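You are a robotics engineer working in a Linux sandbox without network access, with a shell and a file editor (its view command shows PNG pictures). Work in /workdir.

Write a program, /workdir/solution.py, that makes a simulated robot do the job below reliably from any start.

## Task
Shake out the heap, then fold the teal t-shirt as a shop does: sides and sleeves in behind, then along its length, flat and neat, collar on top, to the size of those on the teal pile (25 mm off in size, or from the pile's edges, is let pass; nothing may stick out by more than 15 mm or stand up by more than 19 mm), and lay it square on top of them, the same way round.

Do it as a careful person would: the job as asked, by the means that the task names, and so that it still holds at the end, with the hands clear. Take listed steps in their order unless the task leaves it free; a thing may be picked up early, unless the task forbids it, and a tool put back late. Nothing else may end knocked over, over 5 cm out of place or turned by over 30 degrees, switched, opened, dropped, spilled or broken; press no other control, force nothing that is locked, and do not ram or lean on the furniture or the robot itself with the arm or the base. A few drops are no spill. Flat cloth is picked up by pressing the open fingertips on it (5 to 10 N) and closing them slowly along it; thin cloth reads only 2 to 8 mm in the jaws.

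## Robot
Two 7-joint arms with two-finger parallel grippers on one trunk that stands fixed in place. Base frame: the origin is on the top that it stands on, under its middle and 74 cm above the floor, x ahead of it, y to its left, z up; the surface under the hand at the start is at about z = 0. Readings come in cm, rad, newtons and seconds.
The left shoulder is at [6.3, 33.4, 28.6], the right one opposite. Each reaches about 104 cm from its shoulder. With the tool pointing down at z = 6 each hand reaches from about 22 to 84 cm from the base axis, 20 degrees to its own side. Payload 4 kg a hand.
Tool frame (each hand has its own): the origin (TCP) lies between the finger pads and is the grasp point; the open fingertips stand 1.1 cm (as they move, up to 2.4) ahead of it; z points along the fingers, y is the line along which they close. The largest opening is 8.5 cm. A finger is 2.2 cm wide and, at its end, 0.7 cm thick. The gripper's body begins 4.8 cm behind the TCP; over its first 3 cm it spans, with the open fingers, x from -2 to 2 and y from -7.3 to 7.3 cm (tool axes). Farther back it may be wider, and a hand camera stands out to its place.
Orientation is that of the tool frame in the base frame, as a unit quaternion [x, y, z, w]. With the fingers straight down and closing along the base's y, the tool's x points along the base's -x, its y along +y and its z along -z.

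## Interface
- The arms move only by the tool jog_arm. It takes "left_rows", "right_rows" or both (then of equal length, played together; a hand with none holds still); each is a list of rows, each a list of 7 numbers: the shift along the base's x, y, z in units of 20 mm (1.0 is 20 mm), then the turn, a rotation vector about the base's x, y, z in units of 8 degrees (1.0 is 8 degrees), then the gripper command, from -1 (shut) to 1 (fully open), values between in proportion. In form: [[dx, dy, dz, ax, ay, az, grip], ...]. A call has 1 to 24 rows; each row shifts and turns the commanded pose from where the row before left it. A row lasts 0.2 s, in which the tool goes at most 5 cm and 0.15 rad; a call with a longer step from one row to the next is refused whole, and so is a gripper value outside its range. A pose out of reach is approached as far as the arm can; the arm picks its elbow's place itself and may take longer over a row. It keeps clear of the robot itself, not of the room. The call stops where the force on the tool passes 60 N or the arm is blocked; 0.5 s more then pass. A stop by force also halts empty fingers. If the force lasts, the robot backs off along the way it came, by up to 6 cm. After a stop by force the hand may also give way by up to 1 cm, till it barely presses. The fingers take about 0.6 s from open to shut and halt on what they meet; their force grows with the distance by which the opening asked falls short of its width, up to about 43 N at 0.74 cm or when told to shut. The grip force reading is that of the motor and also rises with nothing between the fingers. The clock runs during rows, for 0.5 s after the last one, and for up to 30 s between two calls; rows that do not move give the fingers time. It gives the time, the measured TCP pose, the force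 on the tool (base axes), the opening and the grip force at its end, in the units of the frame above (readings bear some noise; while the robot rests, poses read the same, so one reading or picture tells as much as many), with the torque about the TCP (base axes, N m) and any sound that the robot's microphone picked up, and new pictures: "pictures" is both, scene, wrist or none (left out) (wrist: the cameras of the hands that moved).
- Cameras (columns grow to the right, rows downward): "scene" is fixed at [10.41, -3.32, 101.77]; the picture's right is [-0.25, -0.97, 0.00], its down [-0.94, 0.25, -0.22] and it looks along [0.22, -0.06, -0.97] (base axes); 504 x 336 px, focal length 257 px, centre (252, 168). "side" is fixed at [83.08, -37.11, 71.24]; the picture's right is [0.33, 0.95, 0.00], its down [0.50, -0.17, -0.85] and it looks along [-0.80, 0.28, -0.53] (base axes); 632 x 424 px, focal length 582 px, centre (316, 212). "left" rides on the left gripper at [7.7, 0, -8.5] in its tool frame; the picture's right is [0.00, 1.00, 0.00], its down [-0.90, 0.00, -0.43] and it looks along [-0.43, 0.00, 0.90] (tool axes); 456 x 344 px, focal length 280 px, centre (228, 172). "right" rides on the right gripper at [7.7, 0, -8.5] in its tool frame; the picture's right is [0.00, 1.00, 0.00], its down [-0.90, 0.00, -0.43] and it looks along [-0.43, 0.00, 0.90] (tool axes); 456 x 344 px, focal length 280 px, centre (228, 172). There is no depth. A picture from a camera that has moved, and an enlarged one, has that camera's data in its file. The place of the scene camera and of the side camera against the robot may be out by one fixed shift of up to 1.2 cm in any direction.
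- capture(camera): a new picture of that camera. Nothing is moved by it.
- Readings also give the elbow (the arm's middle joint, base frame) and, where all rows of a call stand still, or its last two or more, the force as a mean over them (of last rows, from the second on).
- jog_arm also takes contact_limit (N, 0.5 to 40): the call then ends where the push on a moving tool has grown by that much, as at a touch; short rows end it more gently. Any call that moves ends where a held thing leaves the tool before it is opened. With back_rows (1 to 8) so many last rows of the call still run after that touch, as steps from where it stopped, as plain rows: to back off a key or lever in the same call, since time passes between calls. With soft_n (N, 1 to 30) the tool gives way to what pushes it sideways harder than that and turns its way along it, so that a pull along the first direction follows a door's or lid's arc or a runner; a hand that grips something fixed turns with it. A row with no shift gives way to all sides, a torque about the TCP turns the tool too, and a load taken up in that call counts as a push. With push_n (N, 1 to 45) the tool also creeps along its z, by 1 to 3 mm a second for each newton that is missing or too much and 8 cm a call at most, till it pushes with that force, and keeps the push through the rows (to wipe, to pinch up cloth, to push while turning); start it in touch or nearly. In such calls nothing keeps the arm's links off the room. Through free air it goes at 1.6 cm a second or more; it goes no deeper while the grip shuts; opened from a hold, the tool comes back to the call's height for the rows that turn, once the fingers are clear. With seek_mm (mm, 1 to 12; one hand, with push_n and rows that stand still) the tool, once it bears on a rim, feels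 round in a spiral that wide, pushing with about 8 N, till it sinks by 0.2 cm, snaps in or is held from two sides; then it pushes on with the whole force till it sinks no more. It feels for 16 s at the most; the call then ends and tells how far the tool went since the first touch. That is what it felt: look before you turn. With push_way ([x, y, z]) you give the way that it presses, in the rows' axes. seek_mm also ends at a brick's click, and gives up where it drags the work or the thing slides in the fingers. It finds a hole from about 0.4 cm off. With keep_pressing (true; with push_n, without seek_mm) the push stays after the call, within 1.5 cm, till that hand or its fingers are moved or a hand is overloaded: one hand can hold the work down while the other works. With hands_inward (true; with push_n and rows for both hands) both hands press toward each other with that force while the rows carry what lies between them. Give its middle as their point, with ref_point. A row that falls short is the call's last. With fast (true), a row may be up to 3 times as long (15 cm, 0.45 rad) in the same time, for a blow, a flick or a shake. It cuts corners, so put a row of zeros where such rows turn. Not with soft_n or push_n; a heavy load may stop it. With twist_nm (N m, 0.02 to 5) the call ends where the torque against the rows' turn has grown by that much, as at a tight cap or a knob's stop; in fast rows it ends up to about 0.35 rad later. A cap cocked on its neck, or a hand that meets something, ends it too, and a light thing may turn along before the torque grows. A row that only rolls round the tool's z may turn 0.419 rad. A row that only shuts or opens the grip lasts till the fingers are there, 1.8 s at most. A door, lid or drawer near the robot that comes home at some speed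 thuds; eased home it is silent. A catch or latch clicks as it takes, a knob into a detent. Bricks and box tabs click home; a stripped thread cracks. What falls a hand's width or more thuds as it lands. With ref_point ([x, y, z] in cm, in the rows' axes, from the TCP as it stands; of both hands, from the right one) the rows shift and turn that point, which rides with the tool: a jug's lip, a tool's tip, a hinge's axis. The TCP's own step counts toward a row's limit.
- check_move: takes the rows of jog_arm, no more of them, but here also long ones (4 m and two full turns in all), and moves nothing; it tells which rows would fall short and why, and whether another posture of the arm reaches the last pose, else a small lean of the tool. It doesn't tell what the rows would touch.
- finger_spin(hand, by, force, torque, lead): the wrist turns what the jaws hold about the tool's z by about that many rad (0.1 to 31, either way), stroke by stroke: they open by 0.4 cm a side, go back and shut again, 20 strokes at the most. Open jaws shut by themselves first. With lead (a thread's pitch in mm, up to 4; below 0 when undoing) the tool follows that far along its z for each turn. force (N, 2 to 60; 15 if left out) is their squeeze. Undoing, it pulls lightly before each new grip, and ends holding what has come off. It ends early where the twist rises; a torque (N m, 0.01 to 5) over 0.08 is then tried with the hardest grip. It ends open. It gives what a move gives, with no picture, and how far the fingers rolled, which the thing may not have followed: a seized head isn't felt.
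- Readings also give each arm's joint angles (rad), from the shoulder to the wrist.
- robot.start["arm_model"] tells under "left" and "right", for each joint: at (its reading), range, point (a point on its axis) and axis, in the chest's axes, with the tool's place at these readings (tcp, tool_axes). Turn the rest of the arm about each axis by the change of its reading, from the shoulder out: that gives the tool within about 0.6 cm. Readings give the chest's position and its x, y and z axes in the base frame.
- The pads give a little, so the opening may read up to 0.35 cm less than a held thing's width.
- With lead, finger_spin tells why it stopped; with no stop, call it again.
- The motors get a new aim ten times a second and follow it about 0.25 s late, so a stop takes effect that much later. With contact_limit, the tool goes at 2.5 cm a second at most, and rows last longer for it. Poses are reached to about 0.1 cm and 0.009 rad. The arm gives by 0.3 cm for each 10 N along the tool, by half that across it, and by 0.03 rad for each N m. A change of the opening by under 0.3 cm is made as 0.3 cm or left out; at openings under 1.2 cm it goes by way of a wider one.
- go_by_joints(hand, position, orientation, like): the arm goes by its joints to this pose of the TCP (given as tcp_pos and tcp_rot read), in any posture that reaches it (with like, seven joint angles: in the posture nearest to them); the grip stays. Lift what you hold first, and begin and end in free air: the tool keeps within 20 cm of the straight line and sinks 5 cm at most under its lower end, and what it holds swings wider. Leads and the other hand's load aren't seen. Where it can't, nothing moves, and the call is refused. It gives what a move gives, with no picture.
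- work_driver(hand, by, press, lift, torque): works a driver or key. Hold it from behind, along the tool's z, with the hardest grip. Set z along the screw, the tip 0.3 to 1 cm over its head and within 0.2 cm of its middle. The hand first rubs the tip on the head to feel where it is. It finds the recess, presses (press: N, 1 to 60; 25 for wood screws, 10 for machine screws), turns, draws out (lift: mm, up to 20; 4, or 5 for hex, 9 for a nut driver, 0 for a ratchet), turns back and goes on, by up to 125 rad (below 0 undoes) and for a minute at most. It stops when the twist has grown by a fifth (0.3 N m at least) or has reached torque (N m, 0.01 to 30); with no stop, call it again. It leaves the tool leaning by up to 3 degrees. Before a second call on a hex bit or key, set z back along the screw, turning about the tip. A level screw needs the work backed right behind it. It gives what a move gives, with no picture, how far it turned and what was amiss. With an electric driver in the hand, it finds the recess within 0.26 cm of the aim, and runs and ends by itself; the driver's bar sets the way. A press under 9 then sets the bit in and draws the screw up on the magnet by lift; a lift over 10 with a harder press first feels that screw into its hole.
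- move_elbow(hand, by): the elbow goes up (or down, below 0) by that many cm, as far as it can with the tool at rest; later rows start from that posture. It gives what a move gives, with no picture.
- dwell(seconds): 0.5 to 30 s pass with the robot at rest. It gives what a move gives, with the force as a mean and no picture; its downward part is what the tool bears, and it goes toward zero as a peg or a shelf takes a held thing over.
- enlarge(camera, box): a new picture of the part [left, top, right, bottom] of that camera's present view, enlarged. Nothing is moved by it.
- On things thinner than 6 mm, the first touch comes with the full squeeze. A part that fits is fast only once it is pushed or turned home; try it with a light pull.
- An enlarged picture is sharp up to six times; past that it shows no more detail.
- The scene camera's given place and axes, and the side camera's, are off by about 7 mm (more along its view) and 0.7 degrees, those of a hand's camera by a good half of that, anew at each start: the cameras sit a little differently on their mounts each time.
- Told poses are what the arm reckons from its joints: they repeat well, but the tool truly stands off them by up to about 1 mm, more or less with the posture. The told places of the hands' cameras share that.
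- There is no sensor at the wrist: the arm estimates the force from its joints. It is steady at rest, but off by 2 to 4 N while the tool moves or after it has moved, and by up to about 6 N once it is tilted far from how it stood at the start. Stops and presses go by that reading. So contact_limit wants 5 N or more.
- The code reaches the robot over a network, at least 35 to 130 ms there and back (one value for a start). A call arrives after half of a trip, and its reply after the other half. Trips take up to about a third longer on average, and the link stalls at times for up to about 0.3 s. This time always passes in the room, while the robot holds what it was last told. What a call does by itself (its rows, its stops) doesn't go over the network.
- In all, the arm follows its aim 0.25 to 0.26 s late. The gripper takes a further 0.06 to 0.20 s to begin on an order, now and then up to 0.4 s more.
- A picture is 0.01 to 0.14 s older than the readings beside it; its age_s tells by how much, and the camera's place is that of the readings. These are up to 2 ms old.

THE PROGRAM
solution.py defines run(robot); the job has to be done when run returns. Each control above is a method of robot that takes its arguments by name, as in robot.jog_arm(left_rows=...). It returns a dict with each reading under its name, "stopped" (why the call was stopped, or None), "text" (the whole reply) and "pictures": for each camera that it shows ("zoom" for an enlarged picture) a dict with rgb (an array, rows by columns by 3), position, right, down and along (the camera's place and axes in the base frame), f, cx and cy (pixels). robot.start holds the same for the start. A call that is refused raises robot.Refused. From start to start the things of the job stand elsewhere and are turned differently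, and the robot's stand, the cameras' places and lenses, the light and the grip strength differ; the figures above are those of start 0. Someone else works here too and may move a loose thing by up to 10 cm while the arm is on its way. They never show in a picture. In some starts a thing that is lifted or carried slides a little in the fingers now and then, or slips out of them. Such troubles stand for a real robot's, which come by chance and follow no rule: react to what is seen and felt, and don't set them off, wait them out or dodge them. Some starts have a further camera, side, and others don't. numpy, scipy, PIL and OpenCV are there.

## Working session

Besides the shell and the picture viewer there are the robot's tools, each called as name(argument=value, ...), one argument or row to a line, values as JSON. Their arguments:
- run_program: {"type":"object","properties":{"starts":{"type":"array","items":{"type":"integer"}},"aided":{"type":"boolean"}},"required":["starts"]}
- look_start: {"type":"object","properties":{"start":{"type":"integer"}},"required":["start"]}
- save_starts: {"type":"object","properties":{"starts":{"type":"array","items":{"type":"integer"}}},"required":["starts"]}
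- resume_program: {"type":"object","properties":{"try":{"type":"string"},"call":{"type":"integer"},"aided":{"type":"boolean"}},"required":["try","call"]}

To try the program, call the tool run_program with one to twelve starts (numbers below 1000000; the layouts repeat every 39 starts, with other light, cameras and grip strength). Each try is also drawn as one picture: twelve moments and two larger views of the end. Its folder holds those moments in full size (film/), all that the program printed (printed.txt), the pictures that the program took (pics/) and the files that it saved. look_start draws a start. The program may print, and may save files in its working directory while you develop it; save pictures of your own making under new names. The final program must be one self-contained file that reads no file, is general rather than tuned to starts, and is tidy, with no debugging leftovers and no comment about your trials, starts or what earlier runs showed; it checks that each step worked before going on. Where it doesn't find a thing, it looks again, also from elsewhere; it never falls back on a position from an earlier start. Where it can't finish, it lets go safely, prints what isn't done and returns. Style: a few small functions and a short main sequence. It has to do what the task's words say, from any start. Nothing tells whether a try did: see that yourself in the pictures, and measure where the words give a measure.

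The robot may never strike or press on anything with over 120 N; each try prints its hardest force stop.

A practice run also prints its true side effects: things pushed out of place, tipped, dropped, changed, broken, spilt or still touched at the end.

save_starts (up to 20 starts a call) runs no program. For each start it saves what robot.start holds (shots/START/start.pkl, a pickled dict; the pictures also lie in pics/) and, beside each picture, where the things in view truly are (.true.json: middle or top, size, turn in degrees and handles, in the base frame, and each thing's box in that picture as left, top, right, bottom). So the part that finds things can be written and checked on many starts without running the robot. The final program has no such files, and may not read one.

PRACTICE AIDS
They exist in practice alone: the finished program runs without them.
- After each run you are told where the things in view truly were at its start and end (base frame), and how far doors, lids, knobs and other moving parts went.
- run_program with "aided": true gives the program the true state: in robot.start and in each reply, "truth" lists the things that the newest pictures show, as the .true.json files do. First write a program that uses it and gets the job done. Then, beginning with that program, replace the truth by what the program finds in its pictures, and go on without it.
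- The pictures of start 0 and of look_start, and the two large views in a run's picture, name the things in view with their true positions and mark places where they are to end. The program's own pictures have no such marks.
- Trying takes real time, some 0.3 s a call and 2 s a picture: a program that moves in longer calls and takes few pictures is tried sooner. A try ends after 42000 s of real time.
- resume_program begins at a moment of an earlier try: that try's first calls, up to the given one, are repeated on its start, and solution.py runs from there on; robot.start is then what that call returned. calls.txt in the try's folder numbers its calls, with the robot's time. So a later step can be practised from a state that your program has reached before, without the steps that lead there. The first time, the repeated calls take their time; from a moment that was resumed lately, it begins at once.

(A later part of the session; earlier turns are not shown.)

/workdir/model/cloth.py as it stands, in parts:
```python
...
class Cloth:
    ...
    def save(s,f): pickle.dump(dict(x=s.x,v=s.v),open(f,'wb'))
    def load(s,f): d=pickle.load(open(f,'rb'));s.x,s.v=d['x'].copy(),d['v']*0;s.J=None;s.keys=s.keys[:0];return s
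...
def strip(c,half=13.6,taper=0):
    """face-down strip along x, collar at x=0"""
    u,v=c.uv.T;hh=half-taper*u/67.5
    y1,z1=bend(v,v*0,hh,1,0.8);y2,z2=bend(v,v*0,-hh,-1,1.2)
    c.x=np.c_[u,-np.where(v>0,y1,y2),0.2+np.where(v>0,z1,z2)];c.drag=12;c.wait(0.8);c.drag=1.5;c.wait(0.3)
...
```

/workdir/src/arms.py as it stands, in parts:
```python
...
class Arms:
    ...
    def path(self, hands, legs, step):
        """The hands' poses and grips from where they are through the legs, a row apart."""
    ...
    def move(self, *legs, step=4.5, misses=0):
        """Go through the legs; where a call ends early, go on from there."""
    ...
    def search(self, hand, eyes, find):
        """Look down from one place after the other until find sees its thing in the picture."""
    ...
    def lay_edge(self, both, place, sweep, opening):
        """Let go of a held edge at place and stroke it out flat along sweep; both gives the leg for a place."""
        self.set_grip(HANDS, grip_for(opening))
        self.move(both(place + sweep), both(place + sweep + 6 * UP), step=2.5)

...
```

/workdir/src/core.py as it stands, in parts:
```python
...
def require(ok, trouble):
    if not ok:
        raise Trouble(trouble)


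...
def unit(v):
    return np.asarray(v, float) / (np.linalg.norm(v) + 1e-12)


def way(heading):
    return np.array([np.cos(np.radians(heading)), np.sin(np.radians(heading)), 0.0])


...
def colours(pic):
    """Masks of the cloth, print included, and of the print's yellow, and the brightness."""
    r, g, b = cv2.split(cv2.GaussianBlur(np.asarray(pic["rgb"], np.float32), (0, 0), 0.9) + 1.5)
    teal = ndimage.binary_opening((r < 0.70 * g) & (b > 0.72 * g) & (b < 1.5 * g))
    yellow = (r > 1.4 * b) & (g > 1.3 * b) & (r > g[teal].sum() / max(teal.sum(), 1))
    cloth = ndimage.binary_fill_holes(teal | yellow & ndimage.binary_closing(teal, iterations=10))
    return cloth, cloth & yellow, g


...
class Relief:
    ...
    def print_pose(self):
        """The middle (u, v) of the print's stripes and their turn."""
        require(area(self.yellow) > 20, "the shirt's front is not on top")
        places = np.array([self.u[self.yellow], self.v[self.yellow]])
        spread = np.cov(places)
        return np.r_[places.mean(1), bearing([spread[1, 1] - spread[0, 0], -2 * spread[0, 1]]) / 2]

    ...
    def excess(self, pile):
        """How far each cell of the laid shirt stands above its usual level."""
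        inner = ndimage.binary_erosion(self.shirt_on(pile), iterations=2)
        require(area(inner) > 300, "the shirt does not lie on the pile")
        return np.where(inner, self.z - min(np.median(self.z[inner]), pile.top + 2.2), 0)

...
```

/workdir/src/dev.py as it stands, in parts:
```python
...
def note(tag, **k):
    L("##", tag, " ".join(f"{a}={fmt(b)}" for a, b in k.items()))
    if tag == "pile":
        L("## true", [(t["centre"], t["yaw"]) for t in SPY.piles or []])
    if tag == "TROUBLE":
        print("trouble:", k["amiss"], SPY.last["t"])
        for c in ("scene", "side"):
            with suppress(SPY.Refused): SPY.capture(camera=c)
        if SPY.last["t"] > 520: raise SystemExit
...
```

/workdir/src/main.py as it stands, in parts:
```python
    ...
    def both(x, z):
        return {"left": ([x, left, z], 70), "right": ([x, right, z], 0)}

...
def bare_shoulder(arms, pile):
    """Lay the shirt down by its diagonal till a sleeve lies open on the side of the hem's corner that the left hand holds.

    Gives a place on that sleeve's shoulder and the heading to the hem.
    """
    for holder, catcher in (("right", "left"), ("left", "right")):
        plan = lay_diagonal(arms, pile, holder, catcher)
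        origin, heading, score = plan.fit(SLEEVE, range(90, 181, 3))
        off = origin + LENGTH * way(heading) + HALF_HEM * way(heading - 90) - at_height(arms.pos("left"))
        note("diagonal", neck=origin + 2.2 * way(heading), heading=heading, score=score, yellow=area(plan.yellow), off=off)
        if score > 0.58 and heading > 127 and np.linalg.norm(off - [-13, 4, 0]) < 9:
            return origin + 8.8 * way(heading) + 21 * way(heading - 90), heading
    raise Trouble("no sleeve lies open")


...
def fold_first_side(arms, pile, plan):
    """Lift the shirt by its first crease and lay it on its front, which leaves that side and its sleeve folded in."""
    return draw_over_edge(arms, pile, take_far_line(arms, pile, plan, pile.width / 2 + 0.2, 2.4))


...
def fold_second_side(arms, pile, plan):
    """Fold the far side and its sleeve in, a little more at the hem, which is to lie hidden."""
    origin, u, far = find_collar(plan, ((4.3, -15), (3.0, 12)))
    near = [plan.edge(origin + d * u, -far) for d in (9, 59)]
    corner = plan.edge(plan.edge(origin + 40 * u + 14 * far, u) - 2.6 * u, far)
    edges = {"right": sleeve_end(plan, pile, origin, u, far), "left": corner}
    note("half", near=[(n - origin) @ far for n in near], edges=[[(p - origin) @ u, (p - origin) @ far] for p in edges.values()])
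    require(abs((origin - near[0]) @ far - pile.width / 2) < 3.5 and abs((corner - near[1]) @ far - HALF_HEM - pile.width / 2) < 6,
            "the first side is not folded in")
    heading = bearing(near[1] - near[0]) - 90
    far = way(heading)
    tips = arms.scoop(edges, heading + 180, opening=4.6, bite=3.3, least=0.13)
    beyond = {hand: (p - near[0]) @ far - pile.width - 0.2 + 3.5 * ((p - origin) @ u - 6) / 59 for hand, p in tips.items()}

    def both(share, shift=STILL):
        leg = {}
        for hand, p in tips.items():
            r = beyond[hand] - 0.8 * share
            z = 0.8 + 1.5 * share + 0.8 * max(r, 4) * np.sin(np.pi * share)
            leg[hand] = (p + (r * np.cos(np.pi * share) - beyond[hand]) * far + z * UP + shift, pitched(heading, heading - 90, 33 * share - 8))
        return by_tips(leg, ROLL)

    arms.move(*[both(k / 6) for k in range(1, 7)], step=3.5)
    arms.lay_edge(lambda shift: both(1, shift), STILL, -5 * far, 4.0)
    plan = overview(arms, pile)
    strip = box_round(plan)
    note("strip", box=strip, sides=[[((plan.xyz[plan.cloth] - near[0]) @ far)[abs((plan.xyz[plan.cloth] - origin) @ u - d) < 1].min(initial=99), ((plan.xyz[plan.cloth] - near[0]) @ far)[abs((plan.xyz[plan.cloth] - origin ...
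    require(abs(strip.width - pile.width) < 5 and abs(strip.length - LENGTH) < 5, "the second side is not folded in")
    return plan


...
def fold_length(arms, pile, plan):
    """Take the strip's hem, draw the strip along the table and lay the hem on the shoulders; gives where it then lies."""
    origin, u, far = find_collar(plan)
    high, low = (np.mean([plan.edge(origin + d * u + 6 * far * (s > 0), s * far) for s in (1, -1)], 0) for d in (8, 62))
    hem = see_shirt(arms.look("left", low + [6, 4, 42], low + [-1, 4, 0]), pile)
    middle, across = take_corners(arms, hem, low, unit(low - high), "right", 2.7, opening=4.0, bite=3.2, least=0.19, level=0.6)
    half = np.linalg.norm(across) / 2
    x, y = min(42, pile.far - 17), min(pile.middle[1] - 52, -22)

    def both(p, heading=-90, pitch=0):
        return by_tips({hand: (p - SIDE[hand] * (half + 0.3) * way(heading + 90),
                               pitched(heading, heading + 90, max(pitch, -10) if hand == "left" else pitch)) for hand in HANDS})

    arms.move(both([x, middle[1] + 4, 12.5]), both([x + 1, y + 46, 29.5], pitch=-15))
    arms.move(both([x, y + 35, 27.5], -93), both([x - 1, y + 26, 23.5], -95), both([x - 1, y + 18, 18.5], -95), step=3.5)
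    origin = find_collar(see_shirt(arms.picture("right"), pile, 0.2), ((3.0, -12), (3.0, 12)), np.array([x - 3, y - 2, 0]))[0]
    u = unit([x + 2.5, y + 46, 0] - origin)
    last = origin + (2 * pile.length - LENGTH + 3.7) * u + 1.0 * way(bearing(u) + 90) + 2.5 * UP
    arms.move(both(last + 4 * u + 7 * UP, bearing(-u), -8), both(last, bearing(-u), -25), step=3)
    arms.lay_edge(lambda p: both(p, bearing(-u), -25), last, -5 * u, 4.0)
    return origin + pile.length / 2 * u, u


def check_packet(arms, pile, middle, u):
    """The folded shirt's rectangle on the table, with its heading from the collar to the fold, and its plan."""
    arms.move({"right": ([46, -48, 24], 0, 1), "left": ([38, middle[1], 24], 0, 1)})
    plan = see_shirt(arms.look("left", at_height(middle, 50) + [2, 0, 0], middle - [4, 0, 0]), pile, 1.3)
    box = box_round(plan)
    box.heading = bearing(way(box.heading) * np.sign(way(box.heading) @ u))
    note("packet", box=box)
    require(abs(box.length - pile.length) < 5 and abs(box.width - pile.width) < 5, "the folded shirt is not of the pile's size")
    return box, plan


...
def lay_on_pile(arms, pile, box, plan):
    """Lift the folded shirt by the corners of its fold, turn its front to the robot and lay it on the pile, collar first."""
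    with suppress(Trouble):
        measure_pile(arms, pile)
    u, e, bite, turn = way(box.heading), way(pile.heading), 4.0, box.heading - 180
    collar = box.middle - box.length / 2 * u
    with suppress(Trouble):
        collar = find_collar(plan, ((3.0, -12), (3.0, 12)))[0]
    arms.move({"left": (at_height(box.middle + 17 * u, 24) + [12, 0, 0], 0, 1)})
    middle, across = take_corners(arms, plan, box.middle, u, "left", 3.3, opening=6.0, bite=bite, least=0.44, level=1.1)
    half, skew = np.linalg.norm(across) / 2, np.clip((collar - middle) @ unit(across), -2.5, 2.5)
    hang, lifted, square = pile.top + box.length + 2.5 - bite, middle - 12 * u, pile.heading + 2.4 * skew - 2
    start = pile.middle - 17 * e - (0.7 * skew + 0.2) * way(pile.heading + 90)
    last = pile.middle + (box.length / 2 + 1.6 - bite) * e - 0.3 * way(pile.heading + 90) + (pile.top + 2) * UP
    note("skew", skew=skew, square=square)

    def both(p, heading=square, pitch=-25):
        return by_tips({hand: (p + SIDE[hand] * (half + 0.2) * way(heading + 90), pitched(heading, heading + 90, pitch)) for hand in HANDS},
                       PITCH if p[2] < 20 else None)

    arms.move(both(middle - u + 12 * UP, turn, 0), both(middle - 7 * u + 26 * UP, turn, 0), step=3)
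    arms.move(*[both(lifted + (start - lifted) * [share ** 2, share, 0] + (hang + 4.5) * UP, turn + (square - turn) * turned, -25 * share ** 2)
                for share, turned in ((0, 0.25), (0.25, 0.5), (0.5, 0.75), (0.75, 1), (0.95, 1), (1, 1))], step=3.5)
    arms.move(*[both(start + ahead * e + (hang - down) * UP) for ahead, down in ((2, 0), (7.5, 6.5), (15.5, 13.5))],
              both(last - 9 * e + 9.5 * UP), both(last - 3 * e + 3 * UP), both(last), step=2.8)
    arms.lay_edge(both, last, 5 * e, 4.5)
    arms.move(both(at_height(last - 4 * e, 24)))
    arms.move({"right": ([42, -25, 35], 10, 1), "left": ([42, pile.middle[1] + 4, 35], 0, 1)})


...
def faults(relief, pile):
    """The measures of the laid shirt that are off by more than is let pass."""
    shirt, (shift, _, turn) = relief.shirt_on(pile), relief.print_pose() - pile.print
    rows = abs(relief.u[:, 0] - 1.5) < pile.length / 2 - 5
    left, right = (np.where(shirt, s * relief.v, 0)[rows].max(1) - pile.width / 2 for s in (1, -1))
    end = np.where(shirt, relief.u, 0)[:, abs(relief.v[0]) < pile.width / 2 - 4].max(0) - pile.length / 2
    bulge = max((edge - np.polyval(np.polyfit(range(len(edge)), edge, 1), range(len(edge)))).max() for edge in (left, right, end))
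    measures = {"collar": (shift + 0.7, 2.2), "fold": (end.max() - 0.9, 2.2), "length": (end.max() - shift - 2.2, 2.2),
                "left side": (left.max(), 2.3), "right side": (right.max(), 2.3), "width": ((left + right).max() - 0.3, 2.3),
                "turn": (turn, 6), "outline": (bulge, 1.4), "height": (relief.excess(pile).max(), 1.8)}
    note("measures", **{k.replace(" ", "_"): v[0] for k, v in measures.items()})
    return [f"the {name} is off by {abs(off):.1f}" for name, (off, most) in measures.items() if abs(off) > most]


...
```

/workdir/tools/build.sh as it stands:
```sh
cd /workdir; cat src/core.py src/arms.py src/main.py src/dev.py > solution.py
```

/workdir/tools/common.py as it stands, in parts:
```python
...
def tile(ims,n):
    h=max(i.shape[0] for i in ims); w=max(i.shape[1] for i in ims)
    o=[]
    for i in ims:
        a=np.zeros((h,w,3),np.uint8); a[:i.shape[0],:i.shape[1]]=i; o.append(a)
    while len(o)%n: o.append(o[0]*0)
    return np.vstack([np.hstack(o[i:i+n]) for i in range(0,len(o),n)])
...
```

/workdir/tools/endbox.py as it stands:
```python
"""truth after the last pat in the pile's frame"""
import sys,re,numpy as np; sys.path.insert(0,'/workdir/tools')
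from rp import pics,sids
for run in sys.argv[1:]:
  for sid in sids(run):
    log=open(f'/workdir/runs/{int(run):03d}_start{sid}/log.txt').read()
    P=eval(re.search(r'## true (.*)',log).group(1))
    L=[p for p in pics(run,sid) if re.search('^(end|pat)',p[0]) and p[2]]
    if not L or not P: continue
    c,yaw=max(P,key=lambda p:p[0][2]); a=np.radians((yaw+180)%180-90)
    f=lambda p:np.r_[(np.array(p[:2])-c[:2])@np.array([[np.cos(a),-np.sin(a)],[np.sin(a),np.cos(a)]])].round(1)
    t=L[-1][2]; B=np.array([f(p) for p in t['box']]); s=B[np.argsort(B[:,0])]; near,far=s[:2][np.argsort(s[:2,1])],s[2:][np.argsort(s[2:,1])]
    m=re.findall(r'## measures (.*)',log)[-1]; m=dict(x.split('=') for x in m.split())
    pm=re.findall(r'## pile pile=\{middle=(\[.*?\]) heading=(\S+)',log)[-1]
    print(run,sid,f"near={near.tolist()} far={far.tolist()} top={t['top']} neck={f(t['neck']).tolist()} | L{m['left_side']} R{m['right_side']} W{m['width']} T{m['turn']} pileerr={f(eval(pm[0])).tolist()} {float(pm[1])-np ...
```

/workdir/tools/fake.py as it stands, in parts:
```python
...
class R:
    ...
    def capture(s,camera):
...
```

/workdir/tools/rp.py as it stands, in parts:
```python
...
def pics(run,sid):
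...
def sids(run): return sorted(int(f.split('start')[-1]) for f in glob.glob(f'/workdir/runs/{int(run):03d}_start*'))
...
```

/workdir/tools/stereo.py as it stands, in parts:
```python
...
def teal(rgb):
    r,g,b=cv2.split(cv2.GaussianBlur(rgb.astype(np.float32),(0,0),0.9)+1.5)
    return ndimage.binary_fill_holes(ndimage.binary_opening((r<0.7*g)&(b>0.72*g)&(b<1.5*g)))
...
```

View /workdir/view/a.png

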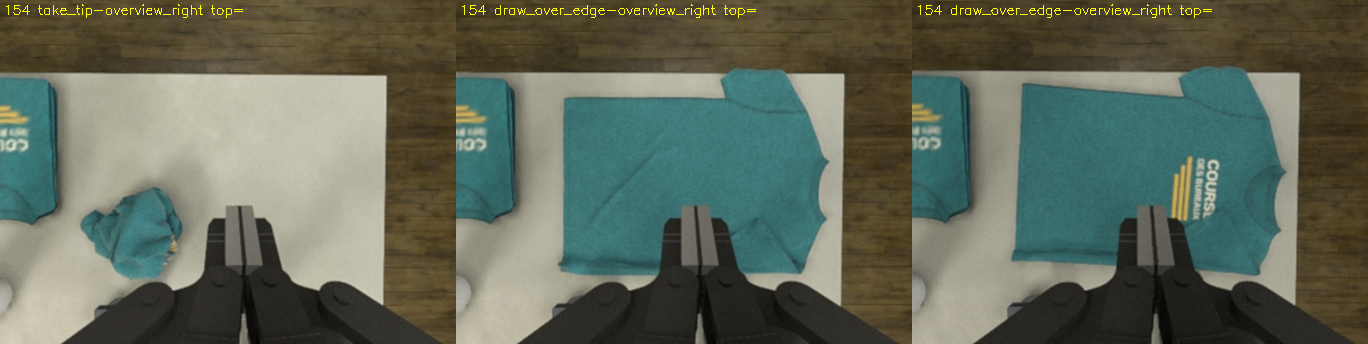

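```bash
cd /workdir; cat > /tmp/y.py <<'E'
import sys,re,os; sys.path.insert(0,'/workdir/tools')
from rp import *
G={}; exec(open('/workdir/src/core.py').read(),G)
from scipy import ndimage
for run in (21,20,19):
  for sid in sids(run):
    out=[]
    for tag,f,t in pics(run,sid):
        if 'draw_over_edge-overview' not in tag: continue
        pic=load(f)
        r, g, b = cv2.split(cv2.GaussianBlur(np.asarray(pic["rgb"], np.float32), (0, 0), 0.9) + 1.5)
        plan=G['Plan'](pic); big=G['largest'](plan.cloth)
        out.append(round(G['area'](plan.yellow&big),1))
        if sid=='154' or sid==154:
            cl,ye,_=G['colours'](pic); teal = ndimage.binary_opening((r < 0.70 * g) & (b > 0.72 * g) & (b < 1.5 * g))
            yellow = (r > 1.4 * b) & (g > 1.3 * b) & (r > g[teal].sum() / max(teal.sum(), 1))
            im=np.dstack([yellow*255,cl*255,teal*255]).astype(np.uint8); save('/workdir/view/b.png',cv2.resize(np.hstack([im,pic['rgb']]),None,fx=1.6,fy=1.6))
    print(run,sid,out)
E
python /tmp/y.py
```

```text
21 117 [np.float64(0.0), np.float64(52.6), np.float64(0.0)]
21 122 [np.float64(0.0), np.float64(59.3), np.float64(0.0)]
21 126 [np.float64(0.0), np.float64(51.1), np.float64(0.0)]
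21 132 [np.float64(0.0), np.float64(53.3), np.float64(0.0)]
21 133 [np.float64(0.0), np.float64(59.1), np.float64(0.0)]
21 134 [np.float64(0.0), np.float64(59.3), np.float64(0.0)]
21 136 [np.float64(0.0), np.float64(49.1), np.float64(0.0)]
21 138 [np.float64(0.0), np.float64(48.9), np.float64(0.0)]
21 148 [np.float64(0.0), np.float64(53.5), np.float64(0.0)]
21 153 [np.float64(0.0), np.float64(50.3), np.float64(0.0)]
21 154 [np.float64(0.0), np.float64(0.0)]
21 155 [np.float64(0.0), np.float64(52.8), np.float64(0.0)]
20 78 [np.float64(0.0), np.float64(54.8), np.float64(0.0)]
20 80 [np.float64(0.0), np.float64(54.8), np.float64(0.0)]
20 84 [np.float64(0.0), np.float64(54.4), np.float64(0.0)]
20 85 [np.float64(0.0), np.float64(56.9), np.float64(0.0)]
20 86 [np.float64(0.0), np.float64(51.7), np.float64(0.0)]
20 90 [np.float64(0.0)]
20 91 [np.float64(0.0), np.float64(52.9), np.float64(0.0)]
20 97 [np.float64(0.0), np.float64(53.1), np.float64(0.0)]
20 99 [np.float64(0.0), np.float64(53.3), np.float64(0.0)]
20 101 [np.float64(0.0), np.float64(49.9), np.float64(0.0)]
20 103 [np.float64(0.0), np.float64(55.8), np.float64(0.0)]
20 108 [np.float64(0.0), np.float64(55.9), np.float64(0.0)]
19 41 [np.float64(0.0), np.float64(53.6), np.float64(0.0)]
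19 42 [np.float64(0.0), np.float64(54.5), np.float64(0.0)]
19 49 [np.float64(0.0), np.float64(0.0), np.float64(45.4)]
19 50 [np.float64(0.0), np.float64(54.8), np.float64(0.0)]
19 53 [np.float64(0.0), np.float64(54.4), np.float64(0.0)]
19 57 [np.float64(0.0), np.float64(43.6), np.float64(0.0)]
19 58 [np.float64(0.0), np.float64(52.6), np.float64(50.4), np.float64(0.0)]
19 61 [np.float64(0.0), np.float64(54.9), np.float64(0.0)]
19 65 [np.float64(0.0), np.float64(51.5), np.float64(0.0)]
19 66 [np.float64(0.0), np.float64(53.0), np.float64(0.0)]
19 72 [np.float64(0.0), np.float64(53.3), np.float64(0.0)]
19 74 [np.float64(0.0), np.float64(55.4), np.float64(0.0)]
```

View /workdir/view/b.png

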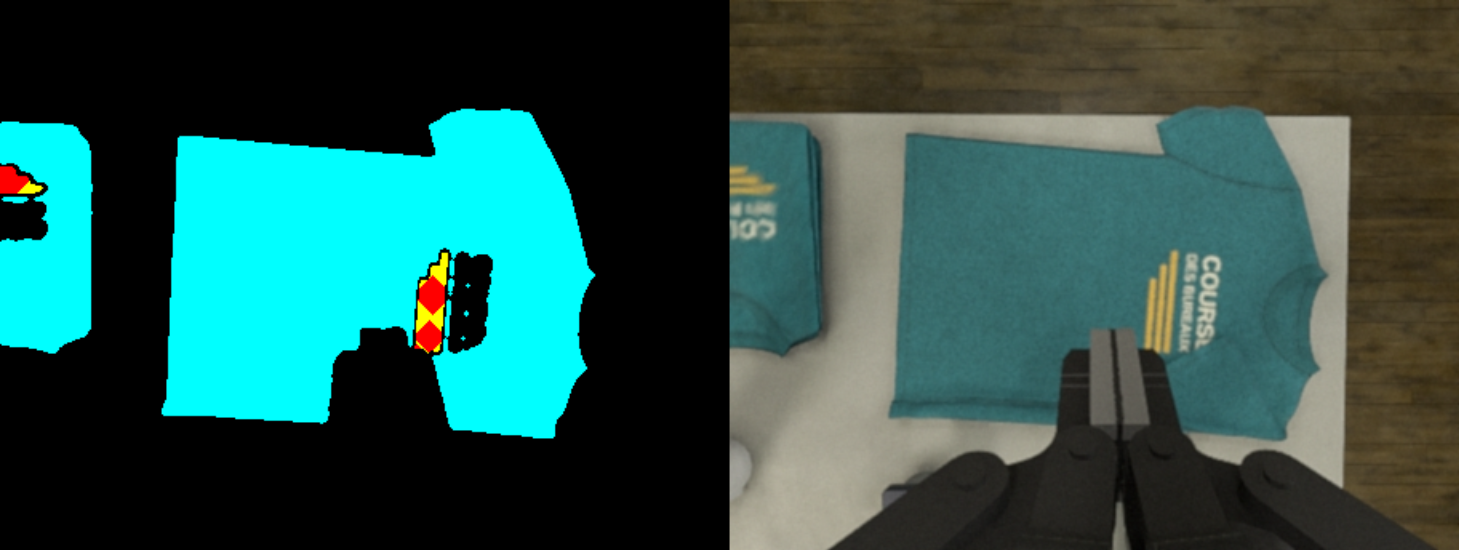

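```bash
cd /workdir; cp -r src old/src21; python - <<'E'
import re
s=open('src/core.py').read()
old='''    cloth = ndimage.binary_fill_holes(teal | yellow & ndimage.binary_closing(teal, iterations=10))
'''
new='''    within = ndimage.binary_closing(teal, iterations=16)
    cloth = ndimage.binary_fill_holes(teal | within & ndimage.binary_dilation(yellow & within, iterations=4))
'''
assert old in s
open('src/core.py','w').write(s.replace(old,new))
E
cat > /tmp/y2.py <<'E'
import sys,re,os; sys.path.insert(0,'/workdir/tools')
from rp import *
G={}; exec(open('/workdir/src/core.py').read(),G)
O={}; exec(open('/workdir/old/src21/core.py').read(),O)
res=[]
for run in (21,20):
  for sid in sids(run):
    for tag,f,t in pics(run,sid):
        if 'scene' in tag or 'side' in tag.split('_')[-1]: continue
        pic=load(f); a,b=G['colours'](pic)[0],O['colours'](pic)[0]
        res.append(((a!=b).sum(),run,sid,tag,f))
res.sort(reverse=True); print(len(res),sum(r[0]>0 for r in res))
ims=[]
for r in res[:24]:
    print(r[:4]); pic=load(r[4]); a,b=G['colours'](pic)[0],O['colours'](pic)[0]; im=pic['rgb'].copy(); im[a&~b]=(255,0,255); im[b&~a]=(255,0,0); ims.append(cv2.resize(im,None,fx=.6,fy=.6,interpolation=cv2.INTER_AREA))
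save('/workdir/view/b.png',tile(ims,6))
E
python /tmp/y2.py; python /tmp/y.py | grep 154
```

```text
973 263
(np.int64(2239), 21, 154, 'draw_over_edge-overview_right')
(np.int64(2210), 21, 154, 'take_again-take_tip_right')
(np.int64(1844), 20, 99, 'take_shoulder-bare_shoulder_left')
(np.int64(1826), 20, 99, 'take_again-take_tip_right')
(np.int64(1700), 20, 103, 'take_shoulder-bare_shoulder_right')
(np.int64(1690), 20, 103, 'take_shoulder-bare_shoulder_right')
(np.int64(1686), 20, 101, 'take_shoulder-bare_shoulder_right')
(np.int64(1674), 20, 103, 'take_shoulder-bare_shoulder_right')
(np.int64(1667), 20, 103, 'take_shoulder-bare_shoulder_right')
(np.int64(1503), 20, 99, 'take_shoulder-bare_shoulder_right')
(np.int64(1503), 20, 78, 'take_shoulder-bare_shoulder_right')
(np.int64(1436), 20, 101, 'take_shoulder-bare_shoulder_right')
(np.int64(1315), 20, 99, 'take_shoulder-bare_shoulder_right')
(np.int64(1254), 20, 99, 'take_shoulder-bare_shoulder_right')
(np.int64(1225), 20, 85, 'take_shoulder-bare_shoulder_right')
(np.int64(1221), 20, 86, 'take_shoulder-bare_shoulder_right')
(np.int64(1172), 20, 103, 'take_shoulder-bare_shoulder_right')
(np.int64(1021), 20, 85, 'take_shoulder-bare_shoulder_right')
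(np.int64(902), 20, 90, 'take_again-take_tip_right')
(np.int64(902), 20, 90, 'take_again-take_tip_right')
(np.int64(901), 20, 78, 'take_shoulder-bare_shoulder_right')
(np.int64(900), 20, 85, 'take_shoulder-bare_shoulder_right')
(np.int64(878), 20, 99, 'take_shoulder-bare_shoulder_right')
(np.int64(775), 20, 97, 'take_shoulder-bare_shoulder_right')
21 154 [np.float64(0.0), np.float64(56.0)]
```

View /workdir/view/b.png

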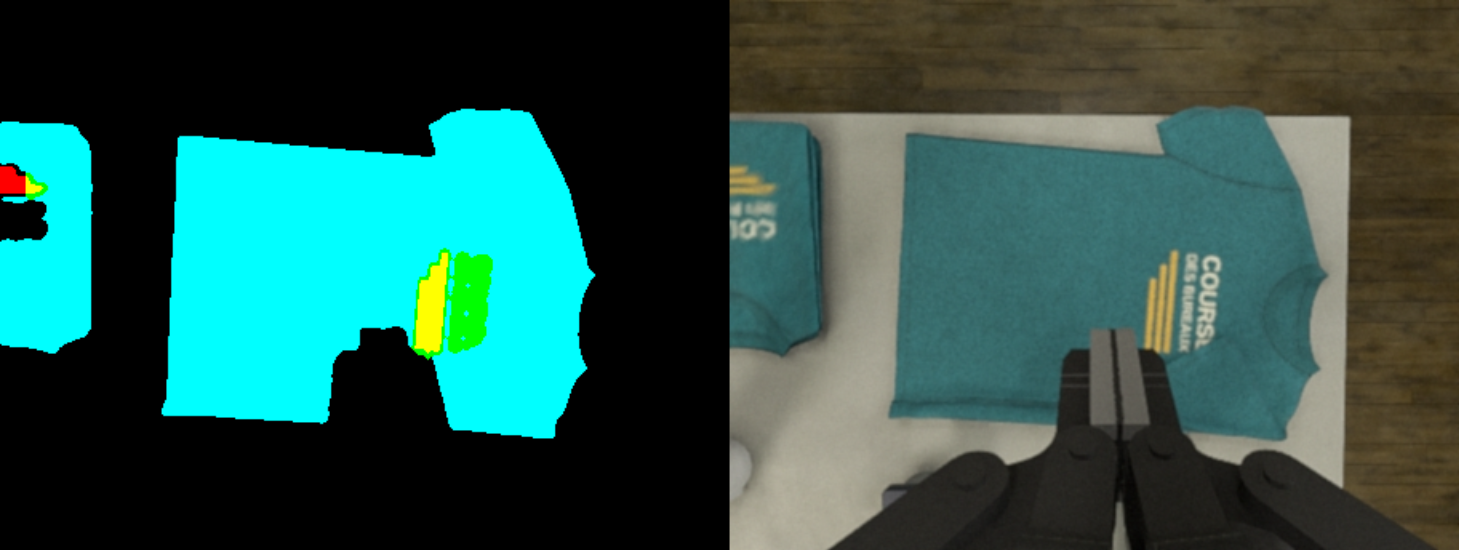

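```bash
cd /workdir; python /tmp/y2.py >/dev/null
```

```text
(no output)
```

View /workdir/view/b.png

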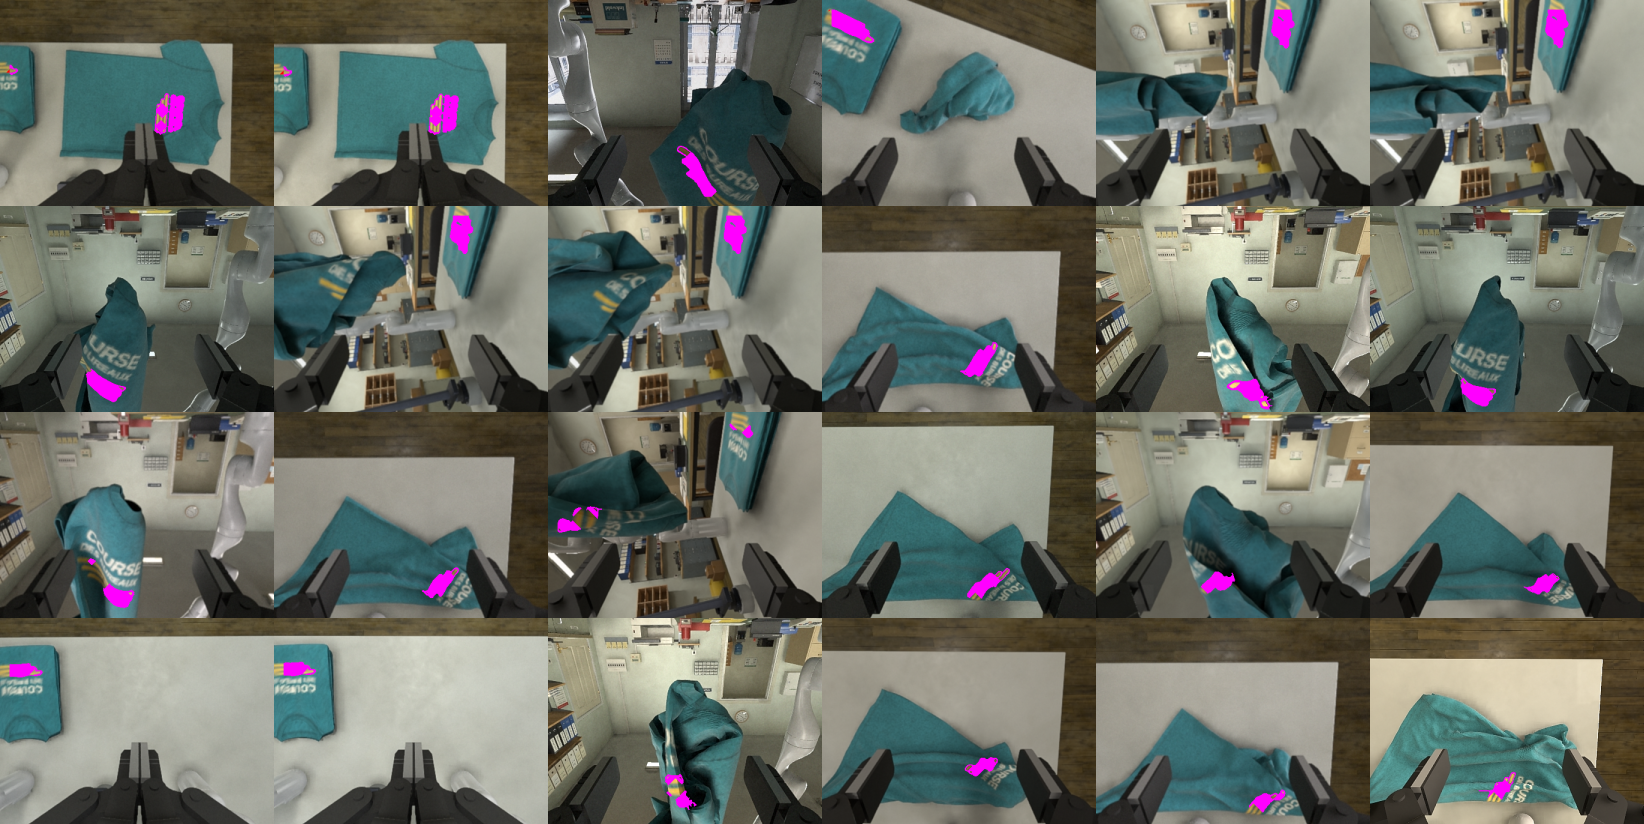

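```bash
cd /workdir; python - <<'E'
import glob,re,numpy as np
for f in sorted(glob.glob('runs/01[789]*/log.txt')+glob.glob('runs/02*/log.txt')):
    for m in re.finditer(r'## diagonal.*heading=(\S+) score=(\S+) yellow=(\S+) off=(\[.*?\])',open(f).read()):
        h,s,y,o=float(m[1]),float(m[2]),float(m[3]),np.array(eval(m[4]))
        d=np.linalg.norm(o-[-13,4,0])
        if not(s>0.58 and h>127 and d<6): print(f[5:18],h,s,y,o,round(d,1))
E
```

```text
019_start49/l 125.2 0.65 0.0 [-12.1  17.4   0. ] 13.4
019_start58/l 120.29 0.77 0.0 [-14.7  16.9   0. ] 13.0
020_start101/ 119.06 0.83 6.48 [-6.6 18.8  0. ] 16.1
020_start101/ 112.9 0.82 18.18 [-4.3 16.9  0. ] 15.6
020_start101/ 112.09 0.78 0.0 [-3.5 17.1  0. ] 16.2
020_start101/ 96.73 0.58 0.0 [-1.1  5.5  0. ] 12.0
020_start101/ 99.2 0.73 0.0 [1.6 5.3 0. ] 14.7
020_start101/ 100.26 0.69 0.0 [-0.9  4.6  0. ] 12.1
020_start103/ 109.57 0.77 0.0 [ 3.2 17.6  0. ] 21.2
020_start103/ 151.5 0.63 0.0 [-41.7  -6.8   0. ] 30.7
020_start103/ 162.34 0.61 0.0 [-47.2 -16.5   0. ] 39.9
020_start103/ 92.8 0.69 0.0 [14.5  5.1  0. ] 27.5
020_start103/ 103.32 0.55 0.0 [-2.2 24.3  0. ] 23.0
020_start103/ 133.08 0.66 0.0 [-31.9   3.9   0. ] 18.9
020_start108/ 118.2 0.78 0.0 [-8.4 20.4  0. ] 17.0
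020_start108/ 150.12 0.64 0.0 [-43.7  -7.7   0. ] 32.9
020_start108/ 163.39 0.65 0.0 [-46.6 -20.    0. ] 41.3
020_start108/ 173.36 0.56 0.0 [-36.1 -27.8   0. ] 39.3
020_start108/ 92.71 0.78 0.0 [12.1  3.3  0. ] 25.1
020_start108/ 93.35 0.77 0.0 [10.3  3.2  0. ] 23.3
020_start78/l 116.74 0.74 0.0 [-9.1 16.4  0. ] 13.0
020_start78/l 180.35 0.64 0.99 [-48.2 -31.4   0. ] 49.9
020_start78/l 175.84 0.66 0.0 [-47.3 -29.1   0. ] 47.7
020_start78/l 90.09 0.59 0.0 [ 3.7 30.8  0. ] 31.6
020_start78/l 101.04 0.72 0.0 [-3.6  7.7  0. ] 10.1
020_start78/l 105.31 0.68 0.0 [-7.1  5.9  0. ] 6.2
020_start80/l 117.07 0.8 33.66 [-3. 20.  0.] 18.9
020_start80/l 143.89 0.6 0.0 [-38.5 -15.9   0. ] 32.3
020_start80/l 155.71 0.59 0.0 [-38.6 -13.8   0. ] 31.2
020_start84/l 119.32 0.8 19.62 [-8.1 20.   0. ] 16.7
020_start84/l 114.26 0.82 0.0 [-6.8 17.7  0. ] 15.0
020_start84/l 111.67 0.83 0.0 [-6.2 17.7  0. ] 15.3
020_start84/l 93.16 0.58 0.0 [-0.   7.6  0. ] 13.5
020_start84/l 94.47 0.81 0.0 [8.3 6.6 0. ] 21.5
020_start84/l 95.49 0.77 0.0 [8.3 6.3 0. ] 21.4
020_start84/l 112.26 0.77 0.0 [-8.7 16.6  0. ] 13.3
020_start84/l 114.12 0.62 0.0 [-12.7  -5.9   0. ] 9.9
020_start84/l 165.72 0.64 0.0 [-45.2 -21.    0. ] 40.8
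020_start85/l 117.29 0.82 0.0 [-3.3 19.9  0. ] 18.6
020_start85/l 108.89 0.81 0.0 [-0.8 16.   0. ] 17.1
020_start85/l 108.18 0.79 0.0 [-0.2 16.2  0. ] 17.7
020_start85/l 100.18 0.74 0.0 [-2.5  8.3  0. ] 11.3
020_start85/l 102.7 0.83 0.0 [-1.6  6.5  0. ] 11.7
020_start85/l 101.08 0.82 0.0 [-1.2  6.3  0. ] 12.0
020_start86/l 130.91 0.69 37.89 [-9.2 10.8  0. ] 7.8
020_start86/l 119.78 0.81 30.87 [-5.5 20.7  0. ] 18.3
020_start86/l 113.3 0.78 0.0 [-3.6 18.2  0. ] 17.0
020_start86/l 108.47 0.69 0.0 [-2.4 18.1  0. ] 17.6
020_start86/l 103.82 0.63 0.0 [3.5 4.2 0. ] 16.5
020_start86/l 171.61 0.65 0.0 [-30.3 -23.4   0. ] 32.4
020_start86/l 171.82 0.61 0.0 [-29.1 -23.    0. ] 31.4
020_start97/l 117.38 0.68 4.23 [-2.9 21.7  0. ] 20.4
020_start99/l 120.2 0.78 0.0 [-9.4 20.4  0. ] 16.8
020_start99/l 115.91 0.77 0.0 [-7.4 18.   0. ] 15.1
020_start99/l 115.4 0.73 0.0 [-10.1  15.9   0. ] 12.2
020_start99/l 86.23 0.79 0.0 [8.  4.4 0. ] 21.0
020_start99/l 96.56 0.74 0.0 [6.7 5.7 0. ] 19.8
020_start99/l 96.39 0.75 0.0 [5.7 5.  0. ] 18.7
021_start154/ 112.62 0.8 0.0 [-8.  17.5  0. ] 14.4
021_start154/ 147.75 0.68 12.6 [-20.7  -2.3   0. ] 9.9
021_start154/ 157.33 0.61 0.0 [-26.9 -12.1   0. ] 21.3
021_start154/ 100.72 0.64 0.0 [-0.2  4.3  0. ] 12.8
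```

```bash
cd /workdir; python - <<'E'
s=open('src/main.py').read()
def rep(a,b):
    global s
    assert s.count(a)==1,a
    s=s.replace(a,b)
rep("off - [-13, 4, 0]) < 9","off - [-13, 4, 0]) < 11")
rep("pile.width / 2 + 0.2, 2.4))","pile.width / 2 - 0.7, 1.4))")
rep("abs((origin - near[0]) @ far - pile.width / 2) < 3.5","abs((origin - near[0]) @ far - pile.width / 2 + 1) < 3.5")
rep("- pile.width - 0.2 + 3.5 * ((p - origin) @ u - 6) / 59","- pile.width + 1.6 + 2.0 * ((p - origin) @ u - 6) / 59")
rep("require(abs(strip.width - pile.width) < 5 and","require(abs(strip.width + 2 - pile.width) < 5 and")
rep("and abs(box.width - pile.width) < 5, \"the folded","and abs(box.width + 1.5 - pile.width) < 5, \"the folded")
rep("least=0.19, level=0.6","least=0.14, level=0.6")
rep('''    half, skew = np.linalg.norm(across) / 2, np.clip((collar - middle) @ unit(across), -2.5, 2.5)
    hang, lifted, square = pile.top + box.length + 2.5 - bite, middle - 12 * u, pile.heading + 2.4 * skew - 2
    start = pile.middle - 17 * e - (0.7 * skew + 0.2) * way(pile.heading + 90)
''','''    reach = np.linalg.norm(pile.middle - [6, -33, 0])
    half, skew = np.linalg.norm(across) / 2, np.clip((collar - middle) @ unit(across) - 0.14 * (reach - 74.5), -2.8, 2.8)
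    hang, lifted, square = pile.top + box.length + 2.5 - bite, middle - 12 * u, pile.heading + 2.2 * skew - 2.4
    start = pile.middle - 17 * e - (1.15 * skew + 0.1) * way(pile.heading + 90)
''')
rep('note("skew", skew=skew, square=square)','note("skew", skew=(collar - middle) @ unit(across), lean=skew, square=square, half=half, reach=reach)')
rep('''    arms.move(*[both(start + ahead * e''','''    note("peek", cams=("scene",))
    arms.move(*[both(start + ahead * e''')
rep('''    arms.lay_edge(both, last, 5 * e, 4.5)
''','''    note("peek", cams=("scene", "left", "right"))
    arms.lay_edge(both, last, 5 * e, 4.5)
''')
rep('''(shift + 0.7, 2.2), "fold": (end.max() - 0.9, 2.2), "length": (end.max() - shift - 2.2, 2.2),''','''(shift + 0.7, 2.5), "fold": (end.max() - 0.9, 2.5), "length": (end.max() - shift - 2.2, 2.5),''')
rep('''(left.max(), 2.3), "right side": (right.max(), 2.3), "width": ((left + right).max() - 0.3, 2.3),''','''(left.max(), 2.5), "right side": (right.max(), 2.5), "width": ((left + right).max() - 0.3, 2.5),''')
rep('''(bulge, 1.4), "height": (relief.excess(pile).max(), 1.8)}''','''(bulge, 1.5), "height": (relief.excess(pile).max(), 1.9)}''')
open('src/main.py','w').write(s)
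s=open('src/dev.py').read()
rep('''    if tag == "pile":''','''    if tag == "peek":
        for c in k["cams"]: SPY.capture(camera=c)
    if tag == "pile":''')
open('src/dev.py','w').write(s)
E
sh tools/build.sh; python tools/fake.py 0 2 5 6 8 10 18 19 21 26 36 38 2>&1 | tail -60
```

```text
The shirt lies folded on the pile.
start 0 time 357 lay_on_pile
    ('lay_on_pile', 'q2 left') (-0.37, [20.0, 33.0, 47.0])
Not done: the length is off by 2.6
start 2 time 361 lay_on_pile
    ('fold_second_side/lay_edge', 'table right') (0.66, [21.0, -38.0, 4.0])
Not done: the length is off by 2.6
start 5 time 360 lay_on_pile
    ('fold_second_side/lay_edge', 'table right') (0.66, [23.0, -37.0, 4.0])
Not done: the length is off by 2.6
start 6 time 360 lay_on_pile
    ('fold_second_side/lay_edge', 'table right') (0.66, [23.0, -38.0, 4.0])
Not done: the length is off by 2.6
start 8 time 359 lay_on_pile
Not done: the length is off by 2.6
start 10 time 356 lay_on_pile
The shirt lies folded on the pile.
start 18 time 354 lay_on_pile
Not done: the length is off by 2.6
start 19 time 359 lay_on_pile
Not done: the length is off by 2.7
start 21 time 355 lay_on_pile
    ('lay_on_pile', 'q2 left') (-0.3, [23.0, 29.0, 47.0])
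Not done: the length is off by 2.5
start 26 time 360 lay_on_pile
Not done: the length is off by 2.7
start 36 time 354 lay_on_pile
Not done: the length is off by 2.7
start 38 time 354 lay_on_pile
```

```bash
cd /workdir; python tools/endbox.py 19 20 | cut -c1-250; cat shots/3/pics/*scene*.true.json | head -c 2500
```

```text
19 50 near=[[-15.4, -11.5], [-14.5, 13.5]] far=[[18.7, -13.3], [18.6, 13.5]] top=7.4 neck=[-16.9, 1.9] | L0.15 R-0.05 W-0.2 T-0.07 pileerr=[0.4, -0.1] -0.4
19 53 near=[[-14.7, -14.0], [-15.0, 15.1]] far=[[19.6, -13.3], [18.4, 13.9]] top=6.8 neck=[-15.9, 0.5] | L1.15 R0.95 W1.8 T-0.92 pileerr=[0.6, 0.1] -1.0
19 57 near=[[-14.3, -12.6], [-14.5, 16.9]] far=[[19.9, -12.9], [19.0, 13.6]] top=7.1 neck=[-16.5, 1.6] | L2.2 R2.0 W3.6 T-1.48 pileerr=[0.7, 0.7] -0.0
19 61 near=[[-16.3, -11.7], [-16.8, 15.4]] far=[[17.3, -12.3], [16.0, 15.2]] top=6.9 neck=[-17.8, 0.3] | L2.48 R-0.42 W1.45 T0.62 pileerr=[0.1, 0.7] 1.3
19 65 near=[[-12.7, -13.5], [-16.3, 16.1]] far=[[19.9, -10.9], [17.8, 15.2]] top=7.0 neck=[-16.3, 1.7] | L2.5 R-0.4 W1.5 T1.12 pileerr=[0.1, 1.1] 1.0
19 74 near=[[-14.3, -12.7], [-16.2, 13.6]] far=[[19.5, -12.2], [17.6, 13.9]] top=7.2 neck=[-16.4, -0.6] | L-0.08 R-0.28 W-0.66 T4.34 pileerr=[0.4, 0.2] 0.4
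20 78 near=[[-15.9, -14.2], [-15.9, 12.6]] far=[[18.5, -14.3], [18.5, 12.6]] top=7.5 neck=[-17.1, -0.1] | L1.75 R2.45 W3.9 T1.09 pileerr=[0.6, 0.1] -0.0
20 80 near=[[-13.0, -15.4], [-14.0, 12.9]] far=[[21.6, -14.4], [19.0, 13.6]] top=6.9 neck=[-14.5, -3.2] | L-0.01 R2.19 W1.57 T7.54 pileerr=[0.5, -0.0] 0.1
20 84 near=[[-15.3, -12.7], [-13.8, 11.5]] far=[[20.2, -14.6], [17.9, 12.4]] top=7.1 neck=[-14.0, -4.9] | L1.3 R1.7 W1.8 T3.57 pileerr=[0.3, -0.2] -1.0
20 85 near=[[-14.8, -14.3], [-14.4, 16.2]] far=[[19.5, -13.4], [18.2, 13.7]] top=7.0 neck=[-15.9, -0.1] | L1.63 R0.83 W2.16 T1.76 pileerr=[0.7, 0.9] -0.6
20 86 near=[[-14.4, -15.0], [-15.6, 9.9]] far=[[20.1, -13.8], [18.8, 11.7]] top=7.4 neck=[-15.8, -2.1] | L-0.2 R1.7 W0.6 T2.3 pileerr=[0.0, 0.0] -1.0
20 91 near=[[-17.2, -12.1], [-15.5, 15.7]] far=[[18.6, -14.7], [19.5, 13.3]] top=7.3 neck=[-17.8, 2.6] | L1.43 R0.33 W1.47 T-4.41 pileerr=[0.0, 0.0] -1.4
20 97 near=[[-14.0, -14.7], [-14.8, 11.2]] far=[[19.5, -13.7], [17.3, 13.3]] top=7.1 neck=[-15.2, -2.8] | L0.22 R1.52 W1.45 T4.07 pileerr=[-0.3, -0.4] -0.2
20 99 near=[[-14.9, -13.1], [-13.4, 13.6]] far=[[18.1, -14.7], [18.6, 12.0]] top=7.0 neck=[-14.9, 1.2] | L0.91 R1.31 W1.62 T-1.52 pileerr=[0.7, -0.1] -0.1
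20 101 near=[[-15.0, -14.6], [-15.6, 12.7]] far=[[17.8, -14.9], [17.7, 12.4]] top=6.9 neck=[-16.5, -1.3] | L0.25 R2.45 W1.5 T-0.64 pileerr=[0.4, -0.0] -2.0
20 103 near=[[-13.5, -15.6], [-14.9, 12.0]] far=[[18.4, -14.7], [18.0, 12.1]] top=7.2 neck=[-15.5, -2.7] | L0.7 R2.6 W2.7 T5.2 pileerr=[0.3, -0.1] 0.0
20 108 near=[[-12.4, -14.9], [-14.7, 13.8]] far=[[20.5, -14.0], [18.2, 14.3]] top=7.0 neck=[-14.6, -1.0] | L0.95 R1.65 W2.31 T2.82 pileerr=[0.2, 0.5] 0.7
{"time_s": 0.0, "things": [{"name": "teal t-shirt", "centre": [27.3, 5.2, 4.4], "corners": [[21.1, -2.5, 6.2], [36.4, -1.7, 0.3], [33.4, 20.1, 0.7], [16.2, 12.3, 0.9]], "top_z": 14.4, "own_corners": [[36.6, 6.3, 0.4], [26.3, 3.3, 0.2], [35.0, 18.3, 1.2], [34.3, -0.6, 0.1]], "lies_open": 0.12, "neck": [16.2, 8.2, 0.4], "box": [201, 141, 327, 253]}, {"name": "folded teal t-shirt", "centre": [48.7, 39.5, 2.9], "size": [28.6, 37.2, 2.0], "yaw": 86.0, "tilt": 0, "foot_top_z": [2.0, 3.9], "box": [29, 29, 167, 197]}, {"name": "folded teal t-shirt", "centre": [47.1, 40.9, 0.9], "size": [28.6, 37.2, 2.0], "yaw": 83.0, "tilt": 0, "foot_top_z": [-0.4, 2.2], "box": [28, 41, 169, 200]}]}
```

```bash
cd /workdir; cat > /tmp/p.py <<'E'
import sys,re,os,json,glob; sys.path.insert(0,'/workdir/tools')
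from rp import *
from types import SimpleNamespace as NS
G={}; exec(open('/workdir/src/core.py').read(),G); way=G['way']
from scipy import ndimage
R=[]
for run in (21,20):
  for sid in sids(run):
    log=open(f'/workdir/runs/{int(run):03d}_start{sid}/log.txt').read()
    T=json.load(open(glob.glob(f'/workdir/shots/{int(sid)%39}/pics/*scene*.true.json')[0]))['things']
    t=max([t for t in T if t['name'].startswith('folded')],key=lambda t:t['centre'][2]); c=np.array(t['centre']); yaw=t['yaw']-90
    m=re.search(r'## pile pile=\{middle=(\[.*?\]) heading=(\S+) length=(\S+) width=(\S+) top=(\S+)',log)
    pile=NS(middle=np.array(eval(m[1])),heading=float(m[2]),length=float(m[3]),width=float(m[4]),top=float(m[5]))
    P=[p for p in pics(run,sid) if 'measure_pile' in p[0]][:3]
    rel=G['Relief']([load(p[1]) for p in P[1:]],pile)
    pp=rel.print_pose()
    def err(mid): return np.array([(mid-c)[:2]@way(yaw)[:2],(mid-c)[:2]@way(yaw+90)[:2]])
    pm=pile.middle+pp[0]*way(pile.heading)+pp[1]*way(pile.heading+90)
    top=np.median(rel.z[rel.yellow])
    mask=G['largest'](ndimage.binary_opening(rel.cloth&(rel.z>top-1.0),iterations=3))
    mid,size,turn=cv2.minAreaRect(np.float32(rel.xyz[mask][:,:2])); h=(turn+45)%90-45
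    R.append([*err(pile.middle),pile.heading-yaw,pile.length,pile.width,*err(pm),pile.heading+pp[2]-yaw,*err(np.r_[mid,0]),h-yaw,max(size),min(size),top,pile.top])
    print(sid,np.round(R[-1],1))
R=np.array(R); np.set_printoptions(linewidth=160,suppress=True); print(R.mean(0).round(2)); print(R.std(0).round(2))
E
python /tmp/p.py
```

```text
117 [ 0.1  0.4 -0.  34.5 27.9  8.9  1.1 -3.5  0.6  0.2  0.  34.5 28.2  2.6
  3.8]
122 [-0.1  0.3  0.1 34.9 28.   8.5  1.  -3.2  0.1  0.3  0.1 35.1 28.5  2.7
  3.6]
126 [ 0.4  0.4 -0.4 35.5 28.6  9.   1.3 -3.6  0.9  0.3 -0.4 34.5 28.5  3.3
  3.8]
132 [ 0.2 -0.5 -1.  36.  28.5  9.   0.7 -2.7  0.8 -0.4 -1.  34.8 28.8  3.2
  3.8]
133 [ 0.6 -0.1 -1.  34.8 27.6  9.2  0.9 -3.1  1.9 -0.   0.4 32.7 28.2  2.7
  3.8]
134 [ 0.7  0.3 -0.1 34.8 28.   9.1  1.  -3.6  1.4  0.4 -0.1 33.3 28.2  2.8
  3.7]
136 [ 0.7  0.2 -0.2 35.1 28.1  9.3  1.3 -3.5  1.9  0.5  1.3 33.  28.4  3.4
  3.9]
138 [ 0.3  1.1 -0.1 35.5 28.7  8.9  1.7 -3.9  1.   0.9 -1.1 34.1 28.5  3.6
  3.9]
148 [ 0.7  0.2 -2.  35.4 28.2  9.4  1.1 -3.5  1.6  0.6  0.8 33.8 28.8  3.
  3.8]
153 [ 0.4  0.4 -2.  35.1 27.9  9.1  1.7 -2.5  1.5  0.8  0.8 33.5 28.2  3.1
  3.8]
154 [ 0.4 -0.3 -1.  35.4 27.9  9.   1.1 -3.1  0.8 -0.4 -1.  34.5 28.5  3.3
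  3.8]
155 [ 1.   0.9  0.6 35.9 28.8  9.8  1.7 -3.2  1.9  0.9  0.6 34.2 29.1  3.2
  3.9]
78 [ 0.6  0.1 -0.  35.4 28.5  9.3  0.8 -3.5  1.4 -0.1  0.  33.9 28.2  3.1
  3.7]
80 [ 0.5  0.1  0.1 35.4 28.4  9.1  1.1 -2.7  1.2 -0.  -0.9 34.1 28.2  3.6
  3.9]
84 [ 0.1 -0.2 -1.  34.5 27.6  8.8  0.7 -3.3  1.5  0.1  1.1 32.6 28.2  3.1
  3.7]
85 [ 0.6  0.9  0.3 35.2 28.3  9.2  1.6 -4.1  1.1  0.5 -2.2 34.4 28.3  3.1
  3.7]Traceback (most recent call last):
  File "/tmp/p.py", line 11, in <module>
    t=max([t for t in T if t['name'].startswith('folded')],key=lambda t:t['centre'][2]); c=np.array(t['centre']); yaw=t['yaw']-90
ValueError: max() iterable argument is empty
```

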